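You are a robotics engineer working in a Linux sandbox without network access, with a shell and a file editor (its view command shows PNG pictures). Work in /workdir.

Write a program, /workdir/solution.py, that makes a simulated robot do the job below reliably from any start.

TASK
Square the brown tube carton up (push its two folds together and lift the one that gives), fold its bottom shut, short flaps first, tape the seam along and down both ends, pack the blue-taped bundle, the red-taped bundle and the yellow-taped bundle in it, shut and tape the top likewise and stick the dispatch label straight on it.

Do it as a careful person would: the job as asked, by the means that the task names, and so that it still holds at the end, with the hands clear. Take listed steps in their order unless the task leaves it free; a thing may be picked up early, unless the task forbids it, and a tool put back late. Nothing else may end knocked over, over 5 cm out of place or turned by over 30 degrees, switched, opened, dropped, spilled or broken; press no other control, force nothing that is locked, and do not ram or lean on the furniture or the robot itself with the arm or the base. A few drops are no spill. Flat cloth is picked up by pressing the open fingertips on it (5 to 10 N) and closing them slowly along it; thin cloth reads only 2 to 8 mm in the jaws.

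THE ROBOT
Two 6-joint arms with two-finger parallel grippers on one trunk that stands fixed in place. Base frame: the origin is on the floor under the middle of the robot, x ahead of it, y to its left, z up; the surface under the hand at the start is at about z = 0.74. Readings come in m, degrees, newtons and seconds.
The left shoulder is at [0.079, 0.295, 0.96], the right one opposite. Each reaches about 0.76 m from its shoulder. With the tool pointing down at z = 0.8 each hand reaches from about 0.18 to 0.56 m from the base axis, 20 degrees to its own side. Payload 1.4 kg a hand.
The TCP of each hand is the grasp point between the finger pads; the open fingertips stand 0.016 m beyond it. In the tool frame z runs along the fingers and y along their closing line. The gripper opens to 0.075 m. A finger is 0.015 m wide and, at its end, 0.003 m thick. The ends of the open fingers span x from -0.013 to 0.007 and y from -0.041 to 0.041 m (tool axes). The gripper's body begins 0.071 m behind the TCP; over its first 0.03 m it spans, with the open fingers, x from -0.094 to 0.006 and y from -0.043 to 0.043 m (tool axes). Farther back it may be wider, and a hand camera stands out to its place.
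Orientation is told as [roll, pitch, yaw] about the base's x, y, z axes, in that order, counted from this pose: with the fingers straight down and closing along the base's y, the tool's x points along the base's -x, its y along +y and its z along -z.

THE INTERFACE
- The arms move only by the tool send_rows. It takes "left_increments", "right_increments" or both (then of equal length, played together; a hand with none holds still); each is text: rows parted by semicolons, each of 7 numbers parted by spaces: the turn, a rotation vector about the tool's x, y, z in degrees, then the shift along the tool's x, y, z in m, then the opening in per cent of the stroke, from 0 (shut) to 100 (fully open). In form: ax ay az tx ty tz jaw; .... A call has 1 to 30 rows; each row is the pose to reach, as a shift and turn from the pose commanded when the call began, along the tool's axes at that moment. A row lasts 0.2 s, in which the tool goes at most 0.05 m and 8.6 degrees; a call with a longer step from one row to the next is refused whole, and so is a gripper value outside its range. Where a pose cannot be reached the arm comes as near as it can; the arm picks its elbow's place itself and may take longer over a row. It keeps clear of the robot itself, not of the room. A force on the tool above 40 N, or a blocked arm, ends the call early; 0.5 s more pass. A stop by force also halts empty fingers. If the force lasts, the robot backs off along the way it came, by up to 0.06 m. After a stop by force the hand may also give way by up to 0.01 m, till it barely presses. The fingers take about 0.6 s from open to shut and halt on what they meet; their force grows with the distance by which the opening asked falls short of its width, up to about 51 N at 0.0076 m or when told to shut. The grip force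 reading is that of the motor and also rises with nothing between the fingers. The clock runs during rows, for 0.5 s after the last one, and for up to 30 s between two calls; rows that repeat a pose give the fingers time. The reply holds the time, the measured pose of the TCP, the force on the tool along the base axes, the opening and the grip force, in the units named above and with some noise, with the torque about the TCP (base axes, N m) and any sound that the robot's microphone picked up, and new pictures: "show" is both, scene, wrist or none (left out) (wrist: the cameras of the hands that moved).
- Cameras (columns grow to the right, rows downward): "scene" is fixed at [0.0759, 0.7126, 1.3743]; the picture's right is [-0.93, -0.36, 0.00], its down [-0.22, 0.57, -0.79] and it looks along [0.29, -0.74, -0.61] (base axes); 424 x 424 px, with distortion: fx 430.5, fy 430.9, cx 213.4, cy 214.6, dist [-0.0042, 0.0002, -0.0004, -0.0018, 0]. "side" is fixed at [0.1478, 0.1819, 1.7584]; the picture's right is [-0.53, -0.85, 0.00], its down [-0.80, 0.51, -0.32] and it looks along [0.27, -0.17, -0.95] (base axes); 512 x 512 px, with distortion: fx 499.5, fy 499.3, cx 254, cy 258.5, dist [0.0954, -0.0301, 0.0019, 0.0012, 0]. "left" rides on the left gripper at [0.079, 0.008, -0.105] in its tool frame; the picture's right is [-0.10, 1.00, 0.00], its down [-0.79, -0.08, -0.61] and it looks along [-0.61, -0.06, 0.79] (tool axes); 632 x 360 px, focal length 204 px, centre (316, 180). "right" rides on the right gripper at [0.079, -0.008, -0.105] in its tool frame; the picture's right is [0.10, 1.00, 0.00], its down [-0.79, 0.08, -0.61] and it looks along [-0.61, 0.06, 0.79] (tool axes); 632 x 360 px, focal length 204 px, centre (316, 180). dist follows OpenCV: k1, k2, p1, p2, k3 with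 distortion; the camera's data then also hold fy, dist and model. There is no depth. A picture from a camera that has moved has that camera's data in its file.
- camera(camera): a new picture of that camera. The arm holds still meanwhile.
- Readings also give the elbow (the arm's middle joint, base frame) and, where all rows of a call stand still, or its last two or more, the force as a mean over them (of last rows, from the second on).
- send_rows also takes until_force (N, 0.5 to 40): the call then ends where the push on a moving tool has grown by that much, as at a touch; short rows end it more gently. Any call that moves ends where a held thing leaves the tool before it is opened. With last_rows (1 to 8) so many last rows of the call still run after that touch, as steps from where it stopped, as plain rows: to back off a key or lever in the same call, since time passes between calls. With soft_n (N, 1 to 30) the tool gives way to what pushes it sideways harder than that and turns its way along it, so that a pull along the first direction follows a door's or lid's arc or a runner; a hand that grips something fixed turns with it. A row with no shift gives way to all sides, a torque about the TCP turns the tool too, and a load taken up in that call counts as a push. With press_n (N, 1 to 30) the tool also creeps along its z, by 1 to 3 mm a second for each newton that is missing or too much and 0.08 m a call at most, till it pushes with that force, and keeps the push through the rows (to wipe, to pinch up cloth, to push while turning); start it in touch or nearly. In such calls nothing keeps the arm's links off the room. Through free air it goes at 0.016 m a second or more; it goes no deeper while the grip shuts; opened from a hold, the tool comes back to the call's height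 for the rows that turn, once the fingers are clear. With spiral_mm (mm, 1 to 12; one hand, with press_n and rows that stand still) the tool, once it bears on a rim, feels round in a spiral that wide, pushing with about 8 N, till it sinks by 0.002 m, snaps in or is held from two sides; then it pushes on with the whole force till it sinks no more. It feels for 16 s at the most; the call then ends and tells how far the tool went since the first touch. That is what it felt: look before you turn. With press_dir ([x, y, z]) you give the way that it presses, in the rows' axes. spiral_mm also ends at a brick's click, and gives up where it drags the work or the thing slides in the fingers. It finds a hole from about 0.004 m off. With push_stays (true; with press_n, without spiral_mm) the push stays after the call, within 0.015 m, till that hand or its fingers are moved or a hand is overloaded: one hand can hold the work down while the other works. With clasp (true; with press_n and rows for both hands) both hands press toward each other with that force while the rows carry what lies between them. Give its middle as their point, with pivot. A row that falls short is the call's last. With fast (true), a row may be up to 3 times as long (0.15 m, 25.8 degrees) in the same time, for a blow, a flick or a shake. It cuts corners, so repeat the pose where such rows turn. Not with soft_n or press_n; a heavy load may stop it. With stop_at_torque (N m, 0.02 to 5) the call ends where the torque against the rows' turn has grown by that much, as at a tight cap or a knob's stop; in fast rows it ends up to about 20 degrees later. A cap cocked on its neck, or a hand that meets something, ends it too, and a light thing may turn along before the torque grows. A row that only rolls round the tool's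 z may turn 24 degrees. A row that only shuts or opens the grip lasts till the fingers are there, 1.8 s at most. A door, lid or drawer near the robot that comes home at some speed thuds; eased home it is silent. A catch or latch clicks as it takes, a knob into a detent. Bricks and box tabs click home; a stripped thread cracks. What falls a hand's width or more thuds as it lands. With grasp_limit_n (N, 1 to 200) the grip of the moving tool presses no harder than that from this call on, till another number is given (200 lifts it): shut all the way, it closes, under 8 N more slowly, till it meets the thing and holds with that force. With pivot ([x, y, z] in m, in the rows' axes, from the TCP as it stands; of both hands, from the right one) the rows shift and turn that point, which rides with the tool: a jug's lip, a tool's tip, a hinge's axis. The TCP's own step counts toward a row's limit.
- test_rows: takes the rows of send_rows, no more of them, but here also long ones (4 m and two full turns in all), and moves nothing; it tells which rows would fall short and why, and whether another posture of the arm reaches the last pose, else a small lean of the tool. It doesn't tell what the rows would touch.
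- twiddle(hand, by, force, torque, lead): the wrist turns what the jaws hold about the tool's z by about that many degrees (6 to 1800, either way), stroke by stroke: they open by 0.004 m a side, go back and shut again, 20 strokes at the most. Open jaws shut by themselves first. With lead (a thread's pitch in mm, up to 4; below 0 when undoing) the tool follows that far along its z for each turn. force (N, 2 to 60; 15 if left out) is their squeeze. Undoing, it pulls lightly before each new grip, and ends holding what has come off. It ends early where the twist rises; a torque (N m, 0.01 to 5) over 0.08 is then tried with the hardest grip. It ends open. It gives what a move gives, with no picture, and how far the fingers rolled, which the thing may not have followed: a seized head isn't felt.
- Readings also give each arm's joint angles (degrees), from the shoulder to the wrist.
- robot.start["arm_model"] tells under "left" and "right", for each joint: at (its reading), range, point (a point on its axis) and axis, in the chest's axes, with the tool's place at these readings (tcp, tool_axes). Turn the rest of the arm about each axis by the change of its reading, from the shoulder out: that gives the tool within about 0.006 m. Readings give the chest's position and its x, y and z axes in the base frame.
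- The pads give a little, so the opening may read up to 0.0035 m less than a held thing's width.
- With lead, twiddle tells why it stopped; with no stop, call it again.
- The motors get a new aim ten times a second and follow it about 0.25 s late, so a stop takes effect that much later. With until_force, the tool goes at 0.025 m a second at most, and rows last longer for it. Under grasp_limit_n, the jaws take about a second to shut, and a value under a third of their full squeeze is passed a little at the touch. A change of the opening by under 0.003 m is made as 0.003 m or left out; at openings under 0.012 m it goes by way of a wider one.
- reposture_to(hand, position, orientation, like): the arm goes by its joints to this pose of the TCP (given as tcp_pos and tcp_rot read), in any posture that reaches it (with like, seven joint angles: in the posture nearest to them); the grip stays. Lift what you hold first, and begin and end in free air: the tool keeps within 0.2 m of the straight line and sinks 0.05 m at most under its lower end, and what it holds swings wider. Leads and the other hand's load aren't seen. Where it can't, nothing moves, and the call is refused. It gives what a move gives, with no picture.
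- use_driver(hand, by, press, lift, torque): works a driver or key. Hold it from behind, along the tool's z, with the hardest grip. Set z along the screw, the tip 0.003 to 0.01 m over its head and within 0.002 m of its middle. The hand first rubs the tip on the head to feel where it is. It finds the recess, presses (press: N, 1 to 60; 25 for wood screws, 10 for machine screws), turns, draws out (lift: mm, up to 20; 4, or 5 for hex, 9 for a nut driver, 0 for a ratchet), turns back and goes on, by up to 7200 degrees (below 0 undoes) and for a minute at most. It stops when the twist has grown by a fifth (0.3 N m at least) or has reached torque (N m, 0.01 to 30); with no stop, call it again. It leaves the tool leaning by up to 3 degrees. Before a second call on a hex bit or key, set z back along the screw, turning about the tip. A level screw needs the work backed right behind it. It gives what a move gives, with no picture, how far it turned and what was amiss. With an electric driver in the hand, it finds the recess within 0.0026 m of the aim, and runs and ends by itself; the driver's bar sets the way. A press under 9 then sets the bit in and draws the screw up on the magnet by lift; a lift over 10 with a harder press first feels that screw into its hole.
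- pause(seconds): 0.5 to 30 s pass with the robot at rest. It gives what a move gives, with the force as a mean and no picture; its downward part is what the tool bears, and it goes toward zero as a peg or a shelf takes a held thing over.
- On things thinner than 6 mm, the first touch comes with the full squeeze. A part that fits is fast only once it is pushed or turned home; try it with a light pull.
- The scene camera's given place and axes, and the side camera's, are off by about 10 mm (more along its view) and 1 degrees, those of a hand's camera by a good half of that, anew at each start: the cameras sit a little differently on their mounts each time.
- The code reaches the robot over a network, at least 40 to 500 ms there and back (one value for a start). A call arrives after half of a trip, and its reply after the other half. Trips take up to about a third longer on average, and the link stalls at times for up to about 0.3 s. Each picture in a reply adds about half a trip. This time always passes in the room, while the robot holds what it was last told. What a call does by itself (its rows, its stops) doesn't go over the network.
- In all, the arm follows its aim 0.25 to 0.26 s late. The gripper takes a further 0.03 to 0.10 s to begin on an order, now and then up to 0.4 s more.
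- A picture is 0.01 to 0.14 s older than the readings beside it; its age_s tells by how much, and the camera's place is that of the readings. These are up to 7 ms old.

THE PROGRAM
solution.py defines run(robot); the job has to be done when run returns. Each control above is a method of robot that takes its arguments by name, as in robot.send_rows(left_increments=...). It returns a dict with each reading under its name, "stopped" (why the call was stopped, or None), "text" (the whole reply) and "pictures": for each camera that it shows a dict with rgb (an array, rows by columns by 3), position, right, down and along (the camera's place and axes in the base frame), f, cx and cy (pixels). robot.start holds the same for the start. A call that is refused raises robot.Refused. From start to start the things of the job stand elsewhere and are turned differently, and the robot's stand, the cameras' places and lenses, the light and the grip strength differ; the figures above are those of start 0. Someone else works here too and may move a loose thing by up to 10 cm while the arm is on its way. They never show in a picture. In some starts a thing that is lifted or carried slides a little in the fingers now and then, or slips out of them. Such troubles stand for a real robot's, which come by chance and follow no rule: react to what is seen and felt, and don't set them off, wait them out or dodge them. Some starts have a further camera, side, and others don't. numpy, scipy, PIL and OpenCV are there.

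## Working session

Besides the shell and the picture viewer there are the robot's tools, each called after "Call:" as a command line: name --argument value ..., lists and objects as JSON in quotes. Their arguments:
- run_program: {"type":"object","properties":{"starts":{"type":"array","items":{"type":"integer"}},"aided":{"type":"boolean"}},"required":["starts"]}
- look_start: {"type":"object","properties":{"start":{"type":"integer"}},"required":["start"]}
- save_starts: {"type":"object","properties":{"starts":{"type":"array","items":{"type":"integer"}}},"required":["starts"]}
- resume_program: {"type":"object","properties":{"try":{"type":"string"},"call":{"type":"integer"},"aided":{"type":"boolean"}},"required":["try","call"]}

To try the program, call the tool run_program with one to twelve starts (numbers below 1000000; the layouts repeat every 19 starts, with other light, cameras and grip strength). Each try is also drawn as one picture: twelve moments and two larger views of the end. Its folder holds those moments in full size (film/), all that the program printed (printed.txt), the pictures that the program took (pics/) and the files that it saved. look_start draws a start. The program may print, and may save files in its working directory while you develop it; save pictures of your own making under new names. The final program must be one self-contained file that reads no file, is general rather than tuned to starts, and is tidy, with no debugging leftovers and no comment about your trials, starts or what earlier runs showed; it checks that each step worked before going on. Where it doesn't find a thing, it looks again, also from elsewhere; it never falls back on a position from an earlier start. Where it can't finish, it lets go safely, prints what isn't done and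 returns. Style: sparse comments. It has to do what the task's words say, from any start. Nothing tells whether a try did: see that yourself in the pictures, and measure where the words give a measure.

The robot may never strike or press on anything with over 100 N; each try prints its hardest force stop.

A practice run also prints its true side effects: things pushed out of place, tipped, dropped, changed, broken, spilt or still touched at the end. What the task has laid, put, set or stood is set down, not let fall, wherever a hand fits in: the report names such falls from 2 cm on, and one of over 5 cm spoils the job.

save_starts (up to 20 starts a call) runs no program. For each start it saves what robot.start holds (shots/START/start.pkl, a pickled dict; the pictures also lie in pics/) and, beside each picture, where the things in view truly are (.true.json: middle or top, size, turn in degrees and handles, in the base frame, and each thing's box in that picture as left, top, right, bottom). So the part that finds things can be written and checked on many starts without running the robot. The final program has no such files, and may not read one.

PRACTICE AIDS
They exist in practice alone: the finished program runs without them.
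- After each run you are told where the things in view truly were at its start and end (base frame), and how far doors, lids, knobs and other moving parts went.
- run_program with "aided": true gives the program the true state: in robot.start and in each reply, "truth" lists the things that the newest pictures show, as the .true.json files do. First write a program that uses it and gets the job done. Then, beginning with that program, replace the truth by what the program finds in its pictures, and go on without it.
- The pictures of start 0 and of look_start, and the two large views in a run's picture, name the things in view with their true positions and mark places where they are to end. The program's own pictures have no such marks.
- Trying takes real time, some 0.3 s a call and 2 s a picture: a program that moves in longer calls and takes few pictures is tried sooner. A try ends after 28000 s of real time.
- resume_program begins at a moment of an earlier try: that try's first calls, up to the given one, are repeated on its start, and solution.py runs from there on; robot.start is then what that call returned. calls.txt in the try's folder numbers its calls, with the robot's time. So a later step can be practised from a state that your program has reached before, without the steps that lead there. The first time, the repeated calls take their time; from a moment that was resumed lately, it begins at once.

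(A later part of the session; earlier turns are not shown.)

```bash
cd /workdir && cat src/90_packing.py src/95_run.py; cat go.py; cat dev/runner.py | head -c 9000
```

```text
# ---------------------------------------------------------------- turning the carton over

class Turning(Taping):
    @plan(swing=(-35, 10, 50), left_lean=(25, 50, 70), right_lean=(30, 55, 72))
    def shifting(self, carton, goal, c):
        def tip(hand, at, out=0.0):
            k, R = (3, aim(180 + c.swing, c.left_lean)) if hand == "left" else (1, aim(180, c.right_lean))
            return carton.but(at=at).wall(k) @ with_point(TIP, vec(0.004 + out, 0, -0.025), R)

        jaws, on_way = {"left": 0, "right": 90}, carton.at.blend(goal, column(0, 0.33, 0.66, 1))
        arms = [self.stance(hand, tip(hand, on_way, column(0.03, 0, 0, 0.03)), jaws[hand]) for hand in HANDS]
        bulk = carton.but(at=carton.at.blend(goal, column(0.33, 0.66, 1))).bulk()
        return SimpleNamespace(ease=least(self.ease(*arms), self.room(bulk), self.support(bulk) + 25), tip=tip,
                               ready={hand: (tip(hand, carton.at, 0.03), jaws[hand]) for hand in HANDS})

    def shift(self, goal):
        """Slides the shut carton along between one fingertip on its far wall and two on its near wall."""
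        m = self.prepare(self.shifting, goal)
        at = self.carton.at
        on_way = at.blend(goal, np.array([0, *np.linspace(0, 1, 7), 1]))
        pull = 3.0 * self.carton.sealed * unit(goal.p - at.p) * column(0, *[1] * 7, 0)
        self.move(0.06, **{hand: m.tip(hand, at, 0.004) for hand in HANDS})
        self.move(0.05, 20, **{hand: pushing(hand, m.tip(hand, on_way), pull + toward(on_way, y=3 if hand == "left" else -3)) for hand in HANDS})
        self.move(0.05, **{hand: [m.tip(hand, goal), m.tip(hand, goal, 0.03)] for hand in HANDS})
        self.place(self.carton.but(at=goal))
        self.review(HANDS, self.carton.but(at=at))

    @plan(swing=(-20, 10, 50), left_lean=(50, 65, 78), camera=EITHER, right_lean=(40, 55, 68))
    def toppling(self, carton, c):
        foot = carton.wall(3).along(CARD / 2, 0, -carton.height)

        def left(angle, height, out=0.0):
            return with_point(TIP, foot.turned(ry(angle)) @ vec(out, 0, height), foot.R @ aim(180 + c.swing, c.left_lean, 90 * sign(c.camera)))

        def right(angle, out=0.0):
            return with_point(TIP, foot.turned(ry(angle)) @ vec(-0.167 - out, 0, 0.155), foot.R @ ry(0.3 * angle) @ aim(0, c.right_lean))

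        lying = Lying(carton.at.turned(rz(180)).along(y=0.2), 90, OPEN, True)
        lefts = left(column(0, 20, 45, 80, 82), column(0.045, 0.045, 0.15, 0.155, 0.24), column(0.03, 0, 0, 0, 0))
        ease = least(self.ease(self.stance("left", lefts), self.stance("right", right(column(0, 20, 45, 45, 45), column(0.03, 0, 0, 0, 0)), 90)),
                     self.room(Box(foot, (-0.17, -0.125, 0), (0.185, 0.125, 0.17))), self.room(Box(foot, (-0.1, -0.125, 0.1), (0.12, 0.125, 0.25))),
                     self.support(Box(foot, (0, -0.11, 0), (0.185, 0.11, 0))) + 5)
        return SimpleNamespace(ease=ease, left=left, right=right, lying=lying, ready={"left": (left(0, 0.045, 0.03), 0), "right": (right(0, 0.03), 90)})

    def topple(self):
        """The right hand tips the carton over; the left first stops its foot, then catches it and lets it down."""
        m, upright = self.prepare(self.toppling), self.carton
        first = vec(0, 5, 10, 15, 20)
        self.move(0.05, left=m.left(0, 0.045, 0.003), right=m.right(0, 0.004))
        self.move(0.05, left=m.left(first, 0.045), right=m.right(first))
        self.move(0.12, left=[m.left(20, 0.045, 0.02), m.left(45, 0.15)])
        self.move(0.05, right=m.right(vec(25, 30, 35, 40, 45)))
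        self.move(0.06, left=[m.left(vec(55, 65), 0.15), m.left(vec(72, 80), 0.155), m.left(82, 0.24)])
        self.place(m.lying)
        self.review(HANDS, upright)

    def lay_down(self):
        def uses(carton):
            return [(self.toppling, carton), (self.grasping, Lying(carton.at.turned(rz(180)).along(y=0.2), 90, OPEN, True), "right")]

        if self.well_placed(uses, 10, self.shifting, self.shift, x=(0.3, 0.43, 0.6), y=(-0.32, -0.13, 0.1), yaw=(140, 178, 215)):
            self.topple()

    def turn_over(self):
        self.persist(lambda: isinstance(self.carton, Lying), self.lay_down)


# ---------------------------------------------------------------- packing

# The hand's way in: along and across the carton, its height over the table, its tilt across and its share of the lean.
WAY_IN = np.array([(-0.015, 0, 0.265, 0, 1), (-0.015, 0, 0.225, 0, 1), (0.004, 0, 0.215, 0, 0.75), (0.002, 0, 0.185, 0, 0), (0, 0, 0.13, 0, 0),
                   (0, 0.02, 0.09, 8, 0), (0, 0.044, 0.055, 17, 0), (0, 0.044, 0.036, 17, 0)])


class Packing(Turning):
    @plan(lean=(10, 20, 24))
    def packing(self, carton, c):
        def put(slot, along, across, height, tilt, share):
            return carton.at @ Pose(vec(along, slot * across, height), rx(slot * tilt) @ aim(180, share * c.lean))

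        arms = [self.stance("left", put(slot, *way.T[..., None])) for slot, way in ((1, WAY_IN[[0, 2, 3, 7]]), (-1, WAY_IN[6:]))]
        return SimpleNamespace(ease=least(*map(self.ease, arms)), put=put, ready={"left": (put(0, *WAY_IN[0]), 0)})

    def put_in(self, bundle, slot):
        if self.best(self.taking, self.at[bundle.name], bundle, lean=(0, 0, 0)).ease < 5:
            self.park(bundle)
        self.lift(bundle, self.taking, bundle, lean=(0, 0, 0))
        m, meant = self.prepare(self.packing), self.grips[bundle.name]
        self.check_grip(bundle, "left")
        way = (m.put(slot, *WAY_IN.T) @ meant.inv() @ self.grips[bundle.name]).listed()
        self.move(0.06, left=way[:-1])
        self.set_down(bundle, way[-1], 62)
        self.move(0.1, left=[way[-1].along(z=-0.04), m.put(0, 0, 0, vec(0.14, 0.2, 0.245), 0, vec(0, 0.25, 0.75))])
        if not self.shows_inside(bundle):
            self.look_for(bundle)
            raise Trouble("the %s is not in the carton" % bundle.name)
        self.packed.append(bundle.name)

    def shows_inside(self, bundle):
        points = self.carton.at @ vec(*np.meshgrid(np.arange(-0.1, 0.1, 0.005), np.arange(-0.075, 0.076, 0.005)), 0.035)
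        return (evidence(self.shoot("left"), bundle.colour, points) > 0.3).sum() > 6

    def pack(self):
        self.packed = []
        for bundle, slot in zip(BUNDLES, (1, -1, 0)):
            self.persist(lambda: bundle.name in self.packed, lambda: self.put_in(bundle, slot))


# ---------------------------------------------------------------- labelling

LABEL_BALLS = np.array([(x, y, LABEL_HEIGHT - 0.008 - 0.35 * (x + 0.045), 0.016) for x in (-0.02, 0.01, 0.04) for y in (-0.024, 0, 0.024)])
NIPPED = vec(0.012 - LABEL_HALF[0], 0, 0)


class Labelling(Packing):
    @plan(swing=(-35, 0, 35, 8), lean=(58, 70, 80), camera=EITHER, end=EITHER, along=(-0.04, 0, 0.04, 8), pad_yaw=(-180, 0, 180, 0), pad_lean=(5, 35, 65))
    def labelling(self, carton, hand, c):
        place = carton.frame @ Pose(vec(c.along, 0.038, CARD / 2), rz(90 + 90 * sign(c.end)))

        def grip(lean, ahead=0.0, up=0.0):
            return with_point(TIP, NIPPED + vec(ahead, 0, up), aim(c.swing, lean, 90 * sign(c.camera)))

        def taken(back=0.0, up=0.0):
            return self.at[LABEL.name] @ grip(c.lean, -back, LABEL_HEIGHT + up)

        def laid(ahead, up, slid=Pose()):
            return place @ slid.inv() @ grip(c.lean - 5, ahead - 0.005, up)

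        def pad(up):
            return place @ with_point(TIP, vec(0.025, 0, up), aim(c.pad_yaw, c.pad_lean))

        taking = self.stance(hand, taken(column(0.035, 0, 0.04), column(0.01, 0, 0.07)), 35)
        laying = self.stance(hand, laid(column(0.02, 0, -0.04), column(0.09, 0.006, 0.025)))
        ease = least(self.ease(taking, avoid=[carton.bulk()], without=[LABEL.name]), 10 + laying.gap(carton.bulk(), FINGERS),
                     self.ease(laying, self.stance(OTHER[hand], pad(column(0.11, 0, 0)), 30)))
        return SimpleNamespace(ease=ease, grip=grip, taken=taken, laid=laid, pad=pad, place=place, ready={hand: (taken(0.035, 0.01), 35)})

    def label_shows(self, views, at):
        """The fit of a label that lies flat at about this pose, or None."""
        fit = adjust(lambda v: LABEL.shapes(at @ spot(*v, z=-LABEL_HEIGHT)), (0, 0, 0), (0.01, 0.01, 5), views, (20, 10, 5, 3))
        return fit if fit.share > 0.5 and fit.matched > 20 else None

    def label_in_hand(self, hand, flat):
        """How the drooping label is shifted and turned in the fingers."""
        def sheet(v):
            at = flat @ spot(*v[:3], z=0) @ Pose(NIPPED, ry(v[3]) @ rx(v[4]))
            edges = [at @ vec(x, vec(-1, 1) * LABEL_HALF[1], -v[5] * x * x) for x in np.linspace(-0.012, 0.102, 4)]
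            return [("white", [np.vstack(pair) for pair in zip(edges, edges[1:])])]

        other = OTHER[hand]
        self.peer(other, flat.p, slope=(45, 70, 89), distance=(0.17, 0.22, 0.4), avoid=self.wary(0.03))
        fit = adjust(sheet, (0, 0, 0, 0, 0, 1), (0.004, 0.004, 5, 8, 6, 1), self.views_of_load(hand, other), (20, 10, 5, 3))
        return spot(*fit.values[:3], z=0) if fit.share > 0.6 and fit.matched > 20 else Pose()

    def take_label(self, hand, m):
        self.stand_by(m)
        if not self.check(LABEL, hand):
            return False
        self.exact(**{hand: m.taken()})
        self.grip(hand, 0)
        self.move(0.06, **{hand: m.taken(vec(0.01, 0.04, 0.05), vec(0.015, 0.07, 0.12))})
        self.hold(hand, m.grip(m.c.lean, up=LABEL_HEIGHT), LABEL_BALLS)
        if self.label_shows(self.views_of_load(hand, hand), self.at[LABEL.name].moved(z=LABEL_HEIGHT)):
            self.hold(hand)
            return False
        self.label = "in hand"
        return True

    def lay_label(self, hand, m):
        """One hand lays the label down, far end first, and lets go of it once the other presses on it."""
        other = OTHER[hand]
        self.go(hand, m.laid(0.02, 0.09), 0.15)
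        self.grip(other, 30)
        slid = self.label_in_hand(hand, self.tool(hand) @ m.grip(90).inv())
        self.go(other, m.pad(0.11))
        self.inspect(HANDS)
        m = self.suited(self.labelling, self.carton, hand, m.c)
        self.label = "laid"
        self.hold(hand)
        self.move(0.04, **{hand: m.laid(vec(0.02, 0.017, 0.012, 0.006, 0), vec(0.09, 0.06, 0.04, 0.02, 0.006), slid)})
        self.move(0.06, **{other: [m.pad(0.03), m.pad(0.004), pushing(other, m.pad(0), -5 * UP)]})
        self.grip(hand, 20)
        self.move(0.04, **{hand: m.laid(vec(-0.025, -0.04), vec(0.012, 0.025), slid)})
        self.move(0.06, **{other: [m.pad(0.003), m.pad(0.09)]})
        self.rest(other, hand)

    def advance_label(self):
        carton = self.carton
        if self.label == "laid":
            return self.wipe(carton.frame @ self.label_place)
        if self.label == "on feeder":
            self.labeller = max(HANDS, key=lambda hand: self.best(self.labelling, carton, hand).ease)
        hand, m = self.labeller, self.best(self.labelling, carton, self.labeller, **self.label_grip)
        if self.label == "on feeder" and m.ease < 5:
            for hand in HANDS:
                goal, ease = self.best_spot(lambda at: [(self.labelling, carton.but(at=at), hand), (self.shifting, carton, at)],
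                                            x=(0.3, carton.at.p[0], 0.6), y=(-0.3, carton.at.p[1], 0.25), yaw=(100, carton.at.yaw % 360, 200))
                if ease > m.ease + 5:
                    return self.shift(goal)
        if self.label == "in hand" or self.take_label(self.labeller, m):
            self.label_grip = {name: getattr(m.c, name) for name in ("swing", "lean", "camera")}
            self.label_place = carton.frame.inv() @ m.place
            self.lay_label(self.labeller, m)

    def stick(self):
        self.label, self.label_grip = "on feeder", {}
        self.persist(lambda: self.label == "rubbed down", self.advance_label, 8)
        place = self.carton.frame @ self.label_place
        self.rest("left")
        self.peer("right", place.p, slope=(50, 75, 89), avoid=self.wary(0.03))
        fit = self.label_shows(self.shoot("right", *self.fixed), place)
        if not fit or abs(fit.values[2]) > 8:
            raise Trouble("the label does not lie straight on the carton")

    @plan(turn=(-25, 0, 25), end=EITHER, lean=(-10, 15, 45), hold_at=(-0.1, 0, 0.1, 1), hold_yaw=(-180, 0, 180, 0), hold_lean=(10, 45, 65))
    def wiping(self, carton, hand, place, c):
        def pad(along, up):
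            return place @ with_point(TIP, vec(along * sign(c.end), 0, up), aim(90 - 90 * sign(c.end) + c.turn, c.lean))

        def steady(up):
            return carton.frame @ with_point(TIP, vec(c.hold_at, -0.068, up), aim(c.hold_yaw, c.hold_lean))

        arms = self.stance(hand, pad(column(0.05, 0.05, -0.05), column(0.05, 0, 0)), 75), self.stance(OTHER[hand], steady(column(0.05, 0, 0)))
        return SimpleNamespace(ease=self.ease(*arms), pad=pad, steady=steady, ready={hand: (pad(0.045, 0.05), 25), OTHER[hand]: (steady(0.05), 0)})

    def wipe(self, place):
        """One hand steadies the carton while the other rubs the label down."""
        hand = max(HANDS, key=lambda hand: self.best(self.wiping, self.carton, hand, place).ease)
        other, m = OTHER[hand], self.best(self.wiping, self.carton, hand, place)
        self.stand_by(m)
        self.move(0.08, **{other: [m.steady(0.006), pushing(other, m.steady(0.002), -15 * UP)]})
        for jaw in (25, 70):
            self.move(0.08, jaw={hand: jaw}, **{hand: [m.pad(0.048, 0.015), m.pad(0.048, 0.003)]})
            self.move(0.05, **{hand: [pushing(hand, m.pad(vec(0.048, -0.052), 0), -4 * UP), m.pad(-0.052, 0.015)]})
        self.move(0.08, **{hand: m.pad(0.045, 0.05), other: [m.steady(0.006), m.steady(0.05)]})
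        self.label = "rubbed down"

    def gun_at_home(self):
        far, turned = self.at[GUN.name].gap(self.homes[GUN.name]) if GUN.name in self.homes else (0, 0)
        return far < 0.025 and turned < 12

    def finish(self):
        self.persist(self.gun_at_home, lambda: self.turn_gun(self.homes[GUN.name]))
        self.rest()

    def give_up(self):
        for step in (self.free_hands, self.finish):
            try:
                step()
            except (Trouble, self.robot.Refused):
                pass


# ---------------------------------------------------------------- the job

def run(robot):
    job = Labelling(robot)
    steps = [("find the things", job.survey), ("clear the work place", job.clear_table), ("square the carton up", job.square_up),
             ("stand it bottom up", job.stand_up), ("shut and tape the bottom", job.close), ("turn the carton over", job.turn_over),
             ("stand it top up", lambda: job.stand_up(job.packing)), ("pack the bundles", job.pack), ("shut and tape the top", job.close),
             ("stick the label on", job.stick), ("put the tape gun back", job.finish)]
    for k, (_, step) in enumerate(steps):
        try:
            step()
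        except (Trouble, robot.Refused) as trouble:
            print("Not done: %s. Reason: %s." % ("; ".join(name for name, _ in steps[k:]), trouble))
            return job.give_up()
"""go.py 'stage;stage' [TRY CALL]: builds a dev solution.py"""
import os,sys,glob,base64,zlib,re,py_compile
sys.argv[1]=sys.argv[1].replace('ALL','survey;clear_table;square_up;stand_up;close;turn_over;job.stand_up(job.packing);pack;close;stick;finish')
for k in range(12,0,-1): sys.argv[1]=sys.argv[1].replace('FROM%d'%k,';'.join('survey;clear_table;square_up;stand_up;close;turn_over;job.stand_up(job.packing);pack;close;stick;finish'.split(';')[k:]))
src=''.join(open(f).read() for f in sorted(glob.glob('src/*.py'))); job=re.findall(r'^class (\w+)',src,re.M)[-1]
state,first='',0
if len(sys.argv)>2: first=int(sys.argv[3]); state=base64.b64encode(zlib.compress(open(glob.glob('runs/%s/**/ck_%d.pkl'%(sys.argv[2],first),recursive=True)[0],'rb').read())).decode()
open('solution.py','w').write(src+open('dev/dev.py').read()+open('dev/runner.py').read()+'VERBOSE=%s\nCHUNK=%s\nSHOW=%r\n'%(os.environ.get('V',1),os.environ.get('CHUNK',0),os.environ.get('SHOW',''))+'JOB=%s\nSTAGES=%r\nFIRST=%d\nSTATE=%r\n'%(job,sys.argv[1].split(';'),first,state))
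py_compile.compile('solution.py',doraise=True)
import traceback, os, re
def sp(P): return "(%.3f %.3f %.1f)" % (*P.p[:2], P.yaw)
def sc(c): return "%s%s c%.0f f%s" % (type(c).__name__[0], sp(c.at), c.corner, np.round(c.flaps).astype(int))
def tru(name):
    t = TRUTH.get(name); return "" if not t else "true(%.3f %.3f %.3f %.1f)" % (*t["centre"], t["yaw"])
BEFORE = {}
def changes():
    out = []
    for n, t in sorted(TRUTH.items()):
        if "now" in t and "back wall" not in n and "right wall" not in n: k, v = "".join(w[0] for w in n.split()[3:5]), np.array([t["now"]]); lim = 1.5
        elif "yaw" in t and "inside" not in n and "leaflet" not in n: k, v = n.split()[-1][:3] if "bundle" not in n else n[0], np.array([*np.multiply(t["centre"], 1000), 2 * t["yaw"]]); lim = 2
        else: continue
        if k not in BEFORE or np.abs(BEFORE[k] - v).max() > lim:
            BEFORE[k] = v; out.append(k + ("%.0f" % v[0] if len(v) == 1 else "(%.0f %.0f %.0f %.0f)" % (*v[:3], v[3] / 2)))
    return " ".join(out)
def overlay(name, views, shapes):
    ims = []
    for v in views:
        im = np.uint8(np.clip(v.rgb[..., ::-1], 0, 255)).copy()
        for col, sol in shapes:
            s = outline(v, sol)
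            if len(s):
                for p in v.project(between(np.vstack(sol), s)): cv2.circle(im, tuple(np.round(p).astype(int)), 1, (0, 255, 0), -1)
        ims.append(cv2.resize(im, None, fx=360 / im.shape[0], fy=360 / im.shape[0]))
    cv2.imwrite(name + ".jpg", np.hstack(ims))
def instrument(job, robot):
    cls = type(job); last = {}
    def wrap_(name, before=None, after=None):
        f = getattr(cls, name)
        def g(self, *a, **k):
            if before: before(name, a, k)
            t = time.process_time()
            try: r = f(self, *a, **k)
            except Trouble as e:
                if not getattr(e, "seen", 0): log("%4d  TROUBLE in %s: %s" % (robot.n, name, str(e)[:60])); e.seen = 1
                raise
            if after: after(name, a, r, time.process_time() - t)
            return r
        setattr(cls, name, g)
    def checkpoint(name, a, k):
        log("%4d %s %s  t=%.0f" % (robot.n, name.upper(), " ".join(sp(x) if isinstance(x, Pose) else getattr(x, "name", str(x)[:20]) for x in a), robot.t))
        save("ck_%d.pkl" % robot.n, state_of(job))
    def shot(name, a, r, t): last.setdefault("v", []).extend(r)
    def fresh(name, a, k): last["v"] = []
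    def fitted(name, a, r, t): last["fit"] = r; last.setdefault("shares", []).append(float(round(r.share, 2)))
    def seen(name, a, r, t):
        log("%4d   %s %s %s share %s n %d %s" % (robot.n, name, r, sc(job.carton), last.pop("shares")[-8:], last["fit"].matched, tru("brown tube carton")))
        overlay("o_%04d" % robot.n, last["v"][-4:], job.carton.shapes()); save("v_%d.pkl" % robot.n, plain(last["v"]))
    def checked(name, a, r, t):
        n = {"label": "dispatch label", "tape gun": "blue tape gun"}.get(a[0].name, a[0].name.replace(" ", "-taped "))
        log("%4d   %s %s %s %s %s" % (robot.n, name, a[0].name, r, sp(job.at[a[0].name]), tru(n)))
        overlay("o_%04d" % robot.n, last["v"][-4:], a[0].shapes(job.at[a[0].name]))
    def gripped(name, a, r, t):
        th = a[0]; at = job.tool(th.hand) @ job.grips[th.name].inv(); n = {"tape gun": "blue tape gun"}.get(th.name, th.name.replace(" ", "-taped "))
        log("%4d   grip %s %s share %.2f n %d est %s %s tilt %s" % (robot.n, th.name, np.round(r.values * (1000, 1000, 1000, 1, 1, 1), 1), r.share, r.matched, np.round(at @ vec(0, 0, 0.029 if th is GUN else 0.0175), 3), tru(n), TRUTH.get(n, {}).get("tilt")))
        overlay("o_%04d" % robot.n, last["v"][-4:], th.shapes(at))
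    def result(name, a, r, t): log("%4d   %s %s" % (robot.n, name, sp(r) if isinstance(r, Pose) else (np.round(r.values, 3), round(r.share, 2)) if hasattr(r, "values") else r), tru("dispatch label") if "label" in name else "")
    wrap_("check_grip", fresh, gripped)
    for name in ("tape_shows", "shows_inside", "label_shows", "label_in_hand"): wrap_(name, None, result)
    def planned(name, a, r, t): log("%4d   plan %s %.0f [%s] %.1fs" % (robot.n, a[0].__name__, r.ease, " ".join("%s=%.3g" % kv for kv in vars(r.c).items() if kv[0] != "ease"), t))
    def spotted(name, a, r, t): log("%4d   spot %s %.0f %.1fs" % (robot.n, sp(r[0]), r[1], t))
    send = cls.send
    def told(self, rows, **o):
        count = len(next(iter(rows.values()))); step = (CHUNK if last.get("drawing") or not TAPE_ONLY else 0) or count
        for i in range(0, count, step):
            try: send(self, {h: r[i:i + step] for h, r in rows.items()}, **o, **(dict(show=SHOW) if CHUNK and SHOW and not last.get("going") else {}))
            finally:
                for th in (GUN, *BUNDLES):
                    t = TRUTH.get({"tape gun": "blue tape gun"}.get(th.name, th.name.replace(" ", "-taped ")))
                    if th.name not in self.grips or not t or t["n"] != robot.n: last.pop(th.name, 0) if th.name not in self.grips else 0; continue
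                    p = 1000 * (self.tool(th.hand).inv() @ np.array(t["centre"])); w = 1000 * self.width(th.hand)
                    p0, w0 = last.setdefault(th.name, (p, w))
                    if 1.5 < abs(w - w0) < 12 or w < 10: log("%4d   SLID %s %s w%.1f -> %s w%.1f" % (robot.n, th.name, p0.round(), w0, p.round(), w)); last[th.name] = (p, w)
                if VERBOSE and last.get("drawing"):
                    g, b = TRUTH["blue tape gun"], TRUTH["brown tube carton inside"]; est = self.tool("right") @ self.grips[GUN.name].inv()
                    n = est.R[:, 2]; v = np.subtract(g["centre"], g["handles"][0]); v = unit(v - n * (v @ n)); R = np.column_stack([v, np.cross(n, v), n]) @ rz(-10.38)
                    F = spot(*b["top"][:2], self.carton.at.yaw + wrap(b["yaw"] - self.carton.at.yaw, 180), self.carton.frame.p[2]); G = F.inv() @ Pose(g["centre"], R); E = self.carton.frame.inv() @ est
                    hh = lambda G: np.degrees(np.arctan2(-G.R[2, 0], -G.R[0, 0]))
                    log("%4d     true %s h%.0f n%s | est %s h%.0f | f%s" % (robot.n, np.round(1000 * (G @ ROLLER)).astype(int), hh(G), np.round(np.degrees(G.R[::2, 2])).astype(int), np.round(1000 * (E @ NOSE)).astype(int), hh(E),
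                        np.round(F.R.T @ self.felt("right", self.grips[GUN.name].inv() @ NOSE), 1)), re.sub(r"gun\(.*?\)", "", changes()))
                elif VERBOSE and not last.get("going"):
                    log("%4d     " % robot.n + " ".join("%s%s f%s w%.1f" % (h[0].upper(), "[%.0f %.0f %.1f]" % tuple(1000 * (self.tool(h) @ TIP)), np.round(self.felt(h), 1), 1000 * self.width(h)) for h in rows),
                        changes())
    cls.send = told; go = cls.go
    def going(self, *a, **k):
        last["going"] = 1
        try: go(self, *a, **k)
        finally: last["going"] = 0
    cls.go = going
    wrap_("draw", lambda *a: last.update(drawing=1), lambda *a: last.update(drawing=0))
    for name in CHECKPOINTS:
        if hasattr(cls, name): wrap_(name, checkpoint)
    def surveyed(name, a, r, t): log("  ".join("%s %s" % (n, sp(p)) for n, p in job.at.items()))
    def keep(name, a, r, t): save("v_survey.pkl", plain(a[0]))
    def spied(name, a, r, t): save("v_survey.pkl", plain(a[1])) if "footing" not in vars(job) and a[0] is LEAFLET or a[0].name not in job.at and r is None else 0
    wrap_("survey", None, surveyed); wrap_("map_table", None, keep); wrap_("spy", None, spied); wrap_("shoot", None, shot); wrap_("fit", None, fitted); wrap_("inspect", fresh, seen); wrap_("locate", fresh, seen)
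    wrap_("check", fresh, checked); wrap_("best", None, planned); wrap_("best_spot", None, spotted); wrap_("go"); wrap_("stand_by"); wrap_("move")
TAPE_ONLY = 1
CHECKPOINTS = "lay_tape survey park open_up slide crack square stand crease trap roll_in haul flatten turn_gun tape shift topple put_in stick take_label lay_label wipe free_hands drag finish".split()
def run(robot):
    robot = Spy(robot, FIRST); job = JOB(robot)
    if STATE: job.__dict__.update(unpack(pickle.loads(zlib.decompress(base64.b64decode(STATE)))))
    instrument(job, robot); t = time.process_time()
    try:
        for stage in STAGES:
            log("%4d == %s" % (robot.n, stage)); save("ck_%d.pkl" % robot.n, state_of(job)); exec(stage if "(" in stage else "job.%s()" % stage)
    except Trouble as e: print("TROUBLE", stage, e)
    except Exception: print(traceback.format_exc()[-900:])
    log("%4d END t=%.0f cpu=%.0f" % (robot.n, robot.t, time.process_time() - t)); save("ck_%d.pkl" % robot.n, state_of(job)); save("truth.pkl", TRUTH)
```

```bash
cd /workdir && cat tl | head -50; ./tl 109_start4 | cut -c1-220 | head -c 7000; tail -c 2500 runs/109_start4/calls.txt
```

```text
#!/bin/bash
d=${1:+runs/$1}; d=${d:-$(ls -dt runs/* | head -1)}
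grep "true \[\|heard\|TROUBLE\|stopped\|reach\|SLID\|tape_shows\|grip tape" $d/log.txt | sed 's/ *<[0-9]* send_rows> heard://; s/  */ /g; s/\[ /[/g' | cut -c1-${W:-130}
 378 grip tape gun [0.6 -0.7 -0.1 0.5 -0.2 -0.1] share 0.55 n 241 est [0.616 -0.167 1.073] true(0.621 -0.176 1.079 -28.0) tilt 90
 385 true [-166 2 38] h75 n[-1 0] | est [-166 0 33] h75 | f[0.1 -1. -0.6] 
 386 true [-116 -1 44] h75 n[-1 0] | est [-116 -3 38] h75 | f[0.1 -0.2 -0.5] 
 387 true [-98 2 17] h76 n[0 1] | est [-97 1 11] h76 | f[0.1 -0.7 -0.9] 
 rip
 388 true [-101 1 13] h75 n[0 0] | est [-100 -1 7] h76 | f[0.1 -0.4 -1.8] 
 rip | stopped in row 4 (left hand): the arm was blocked (hand on something outside); the commanded pose is now the measured
 389 true [-104 6 16] h76 n[0 1] | est [-101 5 9] h78 | f[0.3 0.3 -4.8] bb88 fb88
 389 TROUBLE in move: a move was cut short (stopped in row 4 (left hand): the arm 
0 470.0 s camera
271 470.4 s camera
272 470.8 s camera
273 474.4 s send_rows
274 476.9 s send_rows
275 478.9 s send_rows
276 480.1 s send_rows
277 482.6 s send_rows
278 483.5 s send_rows
279 483.8 s camera
280 484.2 s camera
281 484.6 s camera
282 486.7 s send_rows
283 487.8 s send_rows
284 488.9 s send_rows
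285 491.4 s send_rows
286 493.8 s send_rows
287 496.1 s send_rows
288 498.5 s send_rows
289 500.2 s send_rows
290 501.6 s send_rows
291 502.7 s send_rows
292 504.1 s send_rows
293 504.4 s camera
294 504.8 s camera
295 505.1 s camera
296 517.7 s send_rows
297 520.1 s send_rows
298 521.0 s send_rows
299 521.3 s camera
300 521.7 s camera
301 522.0 s camera
302 524.1 s send_rows
303 525.3 s send_rows
304 526.3 s send_rows
305 528.6 s send_rows
306 531.0 s send_rows
307 532.9 s send_rows
308 533.9 s send_rows
309 534.1 s camera
310 534.5 s camera
311 534.9 s camera
312 537.1 s send_rows
313 538.6 s send_rows
314 540.0 s send_rows
315 540.3 s camera
316 540.7 s camera
317 541.1 s camera
318 544.5 s send_rows
319 547.1 s send_rows
320 549.4 s send_rows
321 551.9 s send_rows
322 553.9 s send_rows
323 556.2 s send_rows
324 557.8 s send_rows
325 558.1 s camera
326 558.5 s camera
327 558.9 s camera
328 559.3 s camera
329 561.9 s send_rows
330 564.4 s send_rows
331 566.7 s send_rows
332 569.1 s send_rows
333 571.3 s send_rows
334 571.5 s camera
335 572.0 s camera
336 572.4 s camera
337 572.8 s camera
338 583.3 s send_rows
339 584.7 s send_rows
340 587.9 s send_rows
341 588.1 s camera
342 588.5 s camera
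343 589.0 s camera
344 590.5 s send_rows
345 591.7 s send_rows
346 592.9 s send_rows
347 597.3 s send_rows
348 598.3 s send_rows
349 599.5 s send_rows
350 600.6 s send_rows
351 601.8 s send_rows
352 603.3 s send_rows
353 603.6 s camera
354 604.0 s camera
355 604.4 s camera
356 610.6 s send_rows
357 610.8 s camera
358 611.3 s camera
359 611.6 s camera
360 613.4 s send_rows
361 614.6 s send_rows
362 616.4 s send_rows
363 618.2 s send_rows
364 618.5 s camera
365 618.9 s camera
366 619.3 s camera
367 627.0 s send_rows
368 632.2 s send_rows
369 633.6 s send_rows
370 637.3 s send_rows
371 637.6 s camera
372 638.0 s camera
373 638.5 s camera
374 638.8 s camera
375 639.4 s camera
376 639.8 s camera
377 640.1 s camera
378 640.5 s camera
379 642.3 s send_rows
380 644.4 s send_rows
381 646.0 s send_rows
382 647.4 s send_rows
383 649.0 s send_rows
384 650.3 s send_rows
385 652.0 s send_rows
386 653.6 s send_rows
387 655.2 s send_rows
388 656.1 s send_rows
389 658.2 s send_rows
```

```bash
cd /workdir && sed -n '/^ 37[89]/,$p' runs/109_start4/log.txt | cut -c1-330 | head -c 5000; echo ------; ./tl 106_start4 | head -c 5000; echo; sed -n '/def tape(self)/,/def tape_shows/p' old/src_105/80_closing.py
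```

```text
 378   grip tape gun [ 0.6 -0.7 -0.1  0.5 -0.2 -0.1] share 0.55 n 241 est [ 0.616 -0.167  1.073] true(0.621 -0.176 1.079 -28.0) tilt 90
 379     L[392 -63 983.9] f[ 0.5 -0.1 -0.5] w75.0 bt-0
 380     L[387 -59 952.9] f[ 0.6 -0.  -5. ] w75.0 bb61 fb63
 381     L[385 -56 939.1] f[ 0.1  0.4 -6.9] w56.1 bb77 fb80 lb89 rb89
 382     L[383 -56 928.4] f[ 0.7 -0.2 -9.7] w43.0 bb88 fb90
 383     L[386 -61 924.5] f[  0.9   0.1 -13.6] w34.0 bb90
 384     L[389 -65 922.9] f[  0.6   0.4 -16.8] w26.0 
 385     true [-166    2   38] h75 n[-1  0] | est [-166    0   33] h75 | f[ 0.1 -1.  -0.6] 
 386     true [-116   -1   44] h75 n[-1  0] | est [-116   -3   38] h75 | f[ 0.1 -0.2 -0.5] 
 387     true [-98   2  17] h76 n[0 1] | est [-97   1  11] h76 | f[ 0.1 -0.7 -0.9] 
   <388 send_rows> heard: rip
 388     true [-101    1   13] h75 n[0 0] | est [-100   -1    7] h76 | f[ 0.1 -0.4 -1.8] 
   <389 send_rows> heard: rip | stopped in row 4 (left hand): the arm was blocked (hand on something outside); the commanded pose is now the measured
 389     true [-104    6   16] h76 n[0 1] | est [-101    5    9] h78 | f[ 0.3  0.3 -4.8]  bb88 fb88
 389  TROUBLE in move: a move was cut short (stopped in row 4 (left hand): the arm 
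 389 END t=658 cpu=1
------
 373 grip tape gun [1.1 -0.1 -3.3 0. -1.6 0.2] share 0.77 n 263 est [0.474 -0.36 0.796] true(0.475 -0.372 0.795 53.0) tilt 0
 391 grip tape gun [-0.2 -0.8 -0.8 0.5 -0.6 -0.1] share 0.54 n 237 est [0.613 -0.164 1.077] true(0.618 -0.173 1.083 -27.0) tilt 90
 rip
 rip
 rip
 snap, rip
 rip
 rip, rip
 rip
 rip
 rip
 snap
 453 tape_shows True 
 453 tape_shows True 
 453 tape_shows True 

    def tape(self):
        """The left hand holds the long flaps down, then the carton, while the right draws the gun up, along and down."""
        lean = self.best(self.taping, self.carton).c.lean
        self.take_gun(lean)
        m = self.prepare(self.taping, lean=lean)
        self.check_grip(GUN, *HANDS)
        m = self.suited(self.taping, self.carton, m.c)
        for z, down, jaw in ((0.062, 0, 100), (0.045, 6, 100), (0.035, 9, 75), (0.025, 11, 58), (0.015, 14, 45), (0.005, 18, 35)):
            self.move(0.05, jaw={"left": jaw}, left=pushing("left", m.astride(z), -down * UP))
        self.move(0.08, right=[m.gun(-0.16, -0.061, 75), m.gun(-0.142, -0.061, 75)])
        self.draw(m, UP_THE_END)
        self.move(0.1, left=[pushing("left", m.astride(0.005), -10 * UP), m.astride(0.01), m.astride(0.05)])
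        self.move(0.15, jaw={"left": 0}, left=m.aside(0.04))
        self.move(0.08, left=[m.aside(0.005), pushing("left", m.aside(0.002), -20 * UP)])
        self.draw(m, ALONG_THE_TOP, 0.04)
        self.draw(m, DOWN_THE_END, 0.02)
        self.draw(m, CUT)
        self.move(0.05, right=m.gun(0.17, -0.05, 57))
        self.move(0.1, left=[m.aside(0.005), m.aside(0.05)])
        self.place(self.carton.but(flaps=SHUT))
        self.rest("left")
        self.lay(GUN, self.at[GUN.name])
        self.review(["left"], *self.guesses())

    def tape_shows(self, views, face, alongs):
```

```bash
cd /workdir; ls runs | tail -15
```

```text
104_start2
104_start4
104_start7
105_start0
105_start1
105_start10
105_start11
105_start17
105_start2
105_start4
105_start9
106_start4
107_start4
108_start4
109_start4
```

```bash
cd /workdir && W=100 ./tl 108_start4 | head -c 9000; sed -n '/^NOSE/,/^def gun_grip/p' old/src_105/80_closing.py; sed -n '/def draw/,/def tape(self)/p' old/src_105/80_closing.py
```

```text
 378 grip tape gun [0.8 -0.9 0.4 0.6 0. -0.1] share 0.51 n 226 est [0.614 -0.164 1.076] true(0.618 -
 386 true [-140 -3 -51] h75 n[-1 0] | est [-138 -3 -58] h75 | f[1.4 -0.1 -0.9] 
 387 true [-141 -2 -49] h74 n[-1 0] | est [-136 -2 -56] h75 | f[3. -0.4 -0.9] 
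 388 true [-141 -1 -49] h74 n[0 -1] | est [-134 -3 -57] h75 | f[4.3 -0.4 -1.7] 
 rip
 389 true [-141 0 -46] h74 n[0 0] | est [-132 0 -53] h76 | f[5.3 0.1 -0.1] 
 rip
 390 true [-141 0 -30] h74 n[0 0] | est [-132 -1 -37] h75 | f[5.3 0.1 0. ] 
 rip
 391 true [-141 -1 -16] h74 n[-1 0] | est [-132 -2 -24] h75 | f[5.5 0.9 0.4] 
 rip
 392 true [-133 -5 6] h75 n[-2 -1] | est [-124 -6 -1] h76 | f[4.3 0.2 -1.6] 
 393 true [-128 -1 10] h75 n[-1 0] | est [-120 -1 2] h77 | f[2.4 0.5 -3.5] 
 394 true [-111 1 11] h75 n[-1 1] | est [-108 2 4] h76 | f[0.1 -0.1 -4.8] 
 395 true [-106 4 12] h73 n[0 1] | est [-101 5 4] h74 | f[-0.2 -0.8 -4.9] 
 396 true [-91 4 12] h72 n[0 1] | est [-86 5 4] h73 | f[0.2 -0. -4.3] 
 397 true [-76 1 12] h71 n[0 1] | est [-72 4 4] h73 | f[0.4 0.5 -4.3] 
 snap, rip
 398 true [-59 1 12] h71 n[0 1] | est [-54 4 4] h73 | f[0.3 0.2 -4.1] 
 399 true [-43 2 12] h71 n[0 1] | est [-39 5 4] h72 | f[0.1 -0.3 -4.5] 
 400 true [-26 1 12] h70 n[0 1] | est [-22 4 4] h72 | f[0.2 -0.1 -4.5] 
 rip
 rip
 404 true [-13 1 12] h68 n[0 1] | est [-10 4 4] h69 | f[-0.2 -0.7 -5.2] 
 405 true [-1 1 12] h65 n[0 1] | est [2 4 5] h66 | f[-0.4 -0.7 -5.5] 
 rip
 406 true [12 0 13] h62 n[0 1] | est [15 4 5] h63 | f[-0.4 -0.7 -5.6] 
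 rip
 407 true [24 -1 13] h59 n[0 1] | est [28 4 5] h60 | f[-0.7 -1.3 -6.1] 
 408 true [38 0 13] h56 n[0 1] | est [41 5 5] h58 | f[-1. -1.3 -6.3] 
 rip
 409 true [49 0 14] h52 n[0 1] | est [53 5 5] h54 | f[-1.4 -1.8 -6.6] 
 rip
 410 true [60 -1 13] h49 n[0 1] | est [61 5 5] h51 | f[0. 0.5 -4.2] 
 411 true [73 -2 15] h45 n[0 1] | est [74 5 6] h47 | f[-1. -1. -5.5] 
 rip
 412 true [88 -3 14] h42 n[0 0] | est [87 3 7] h43 | f[-0.7 -0.4 -5. ] 
 rip
 413 true [98 -2 16] h38 n[0 0] | est [99 5 7] h40 | f[-1.5 -1.4 -5.3] 
 414 true [116 -6 14] h35 n[0 0] | est [114 2 7] h37 | f[-1.7 -0.8 -5.3] 
 415 true [131 4 -14] h32 n[0 4] | est [127 12 -18] h33 | f[1. 1.4 1. ] 
 416 true [136 -4 -1] h31 n[0 1] | est [134 4 -7] h32 | f[-0.4 0.3 0.1] 
 417 true [128 -6 5] h28 n[0 0] | est [124 2 -1] h30 | f[-1.3 -0.1 -0.8] 
 418 true [121 -6 11] h27 n[1 -1] | est [116 3 6] h28 | f[-2.8 -0.6 -1.6] 
 419 true [100 11 16] h24 n[5 0] | est [96 19 11] h25 | f[-1.5 -0.3 -1.6] 
 420 true [93 16 16] h23 n[6 0] | est [87 24 10] h24 | f[-0.4 0.3 -1.3] 
 421 true [85 19 18] h20 n[7 -1] | est [81 26 10] h22 | f[-0.8 0.1 -2.8] 
 422 true [82 18 17] h19 n[7 -2] | est [78 25 10] h21 | f[-1.4 -0.4 -4.4] 
 423 true [79 16 17] h18 n[7 -3] | est [76 24 10] h20 | f[-2.3 -1. -6.2] 
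 424 true [77 16 17] h16 n[7 -3] | est [74 21 10] h18 | f[-3.2 -1.7 -7.8] 
 425 true [72 14 19] h19 n[6 -4] | est [70 18 9] h21 | f[-1.6 -0.9 -7.4] 
 426 true [71 11 17] h24 n[7 -5] | est [67 16 9] h25 | f[-4.6 -3.3 -8.8] 
 rip
 427 true [68 8 18] h27 n[6 -6] | est [66 12 9] h29 | f[-2.8 -2.5 -7.6] 
 428 true [68 3 17] h32 n[6 -6] | est [66 7 9] h34 | f[-0.8 -1.1 -6. ] 
 429 true [68 -3 17] h36 n[5 -7] | est [65 1 8] h37 | f[0.1 -0.1 -4.7] 
 430 true [64 -9 17] h39 n[5 -8] | est [63 -5 8] h41 | f[0.7 0.8 -3.9] 
 431 true [62 -10 17] h42 n[5 -8] | est [62 -7 8] h44 | f[-1.5 -1.8 -5.7] 
 432 true [60 -13 17] h44 n[6 -8] | est [60 -9 8] h46 | f[-1. -1.2 -5. ] 
 snap
NOSE = ROLLER + GUN_MIDDLE * UP
GUN_UPRIGHT = np.array([[-1.0, 0, 0], [0, 0, 1], [0, 1, 0]])

# The roller's way: place along the seam, height, the gun's tilt, and the push along and down.
UP_THE_END = np.array([(-0.134, -0.061, 75, 5, 0), (-0.134, -0.005, 75, 5, 0), (-0.131, 0.009, 75, 3, 3), (-0.122, 0.013, 72, 0, 5), (-0.03, 0.013, 70, 0, 5)])
ALONG_THE_TOP = np.array([(0.04, 0.013, 55, 0, 5), (0.11, 0.013, 35, 0, 5), (0.118, 0.015, 30, 0, 4), (0.124, 0.013, 30, 0, 3), (0.128, 0.008, 30, 0, 2)])
DOWN_THE_END = np.array([(0.128, 0, 30, 0, 1), (0.126, -0.006, 30, -2, 0), (0.124, -0.012, 30, -5, 0), (0.124, -0.025, 30, -6, 0), (0.124, -0.061, 30, -6, 0)])
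CUT = np.array([(0.124, -0.061, 44, -5, 0), (0.124, -0.061, 57, -5, 0)])


def gun_grip(backward, lean, along=-0.061):
    def draw(self, m, way, speed=0.03):
        x, z, tilt, along, down = way.T
        self.move(speed, 15, right=pushing("right", m.gun(x, z, tilt), toward(self.carton.at, along, 0, -down), m.roller))

    def tape(self):
```

```bash
cd /workdir && cat dev/dev.py | head -c 3500; grep -h "grip tape gun" runs/10[45]_*/log.txt | awk '{$1="";print}' | cut -c50-140 | grep " 1\.[01]\| 0\.9" | head -24
```

```text
# ======================= development aids
import pickle, time, sys, zlib, base64
np.set_printoptions(precision=3, suppress=True, linewidth=200)
TRUTH = {}
STD = ("time_s", "left_", "right_", "chest ", "left joints allow", "right joints allow", "stops so far", "taken")
class Spy:
    def __init__(self, robot, n=0):
        self.r = robot; self.start = robot.start; self.Refused = robot.Refused; self.n = n; self.t = 0; self.eat(robot.start)
    def eat(self, r):
        t = r.get("truth") or []
        if isinstance(t, dict): t = t.get("things", t)
        for x in t: TRUTH[x["name"]] = dict(x, n=self.n)
        self.t = r.get("time_s", self.t)
    def __getattr__(self, name):
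        f = getattr(self.r, name)
        def g(**kw):
            self.n += 1
            try: r = f(**kw)
            except self.Refused as e: log("   <%d %s> REFUSED %s" % (self.n, name, e)); raise
            self.eat(r)
            extra = [l for l in r["text"].split("\n") if l and not l.startswith(STD)]
            if extra: log("   <%d %s> %s" % (self.n, name, " | ".join(extra)[:130]))
            return r
        return g
def log(*a):
    with open("log.txt", "a") as f: print(*a, file=f)
def show(P):
    return "(%.4f %.4f %.4f|%.1f)" % (*P.p, P.yaw)
def state_of(job):
    return {k: v for k, v in job.__dict__.items() if k not in ("robot", "reply", "first_views", "views")}
def plain(views):
    return [{k: v for k, v in view.__dict__.items() if k not in ("rgb", "tints", "front")} for view in views]
def pack(o):
    if isinstance(o, (Pose, Box)) or type(o).__name__ in ("Carton", "Lying"): return ("@", type(o).__name__, pack(o.__dict__))
    if isinstance(o, dict): return {k: pack(v) for k, v in o.items()}
    if isinstance(o, list): return [pack(v) for v in o]
    return o
def unpack(o):
    if isinstance(o, tuple) and len(o) == 3 and isinstance(o[0], str) and o[0] == "@":
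        x = object.__new__(globals()[o[1]]); x.__dict__.update(unpack(o[2])); return x
    if isinstance(o, dict): return {k: unpack(v) for k, v in o.items()}
    if isinstance(o, list): return [unpack(v) for v in o]
    return o
def save(name, o): pickle.dump(pack(o), open(name, "wb"))
def load(name): return unpack(pickle.load(open(name, "rb")))
 [ 0.636 -0.139 1.078] true(0.649 -0.135 1.077 -24.0) tilt 91
 [ 0.634 -0.135 1.079] true(0.648 -0.132 1.077 -23.0) tilt 91
t [ 0.646 -0.137 1.08 ] true(0.659 -0.134 1.077 -23.0) tilt 91
t [ 0.657 -0.142 1.081] true(0.669 -0.139 1.079 -23.0) tilt 91
t [ 0.665 -0.149 1.08 ] true(0.678 -0.145 1.077 -23.0) tilt 92
 [ 0.609 -0.148 1.002] true(0.622 -0.146 1.000 -29.0) tilt 92
0.45 n 175 est [ 0.446 -0.324 1.078] true(0.454 -0.323 1.077 -56.0) tilt 91
0.41 n 186 est [ 0.611 -0.115 1.079] true(0.606 -0.104 1.083 -23.0) tilt 89
e 0.54 n 245 est [ 0.601 -0.15 1.077] true(0.597 -0.139 1.081 -33.0) tilt 89
 0.45 n 202 est [ 0.615 -0.159 1.076] true(0.611 -0.149 1.080 -28.0) tilt 89
e 0.56 n 258 est [ 0.588 -0.2 1.076] true(0.586 -0.189 1.080 -38.0) tilt 89
 0.53 n 216 est [ 0.574 -0.28 1.079] true(0.563 -0.285 1.082 -45.0) tilt 90
.50 n 197 est [ 0.569 -0.288 1.078] true(0.558 -0.294 1.081 -46.0) tilt 90
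0.52 n 206 est [ 0.579 -0.283 1.078] true(0.568 -0.288 1.081 -34.0) tilt 93
0.51 n 216 est [ 0.58 -0.288 1.079] true(0.569 -0.293 1.082 -51.0) tilt 90
0.56 n 237 est [ 0.601 -0.227 1.076] true(0.606 -0.236 1.083 -39.0) tilt 90
 0.46 n 200 est [ 0.512 -0.347 1.078] true(0.520 -0.337 1.078 -34.0) tilt 92
 0.29 n 153 est [0.586 0.036 1.076] true(0.584 0.053 1.074 0.0) tilt 93
```

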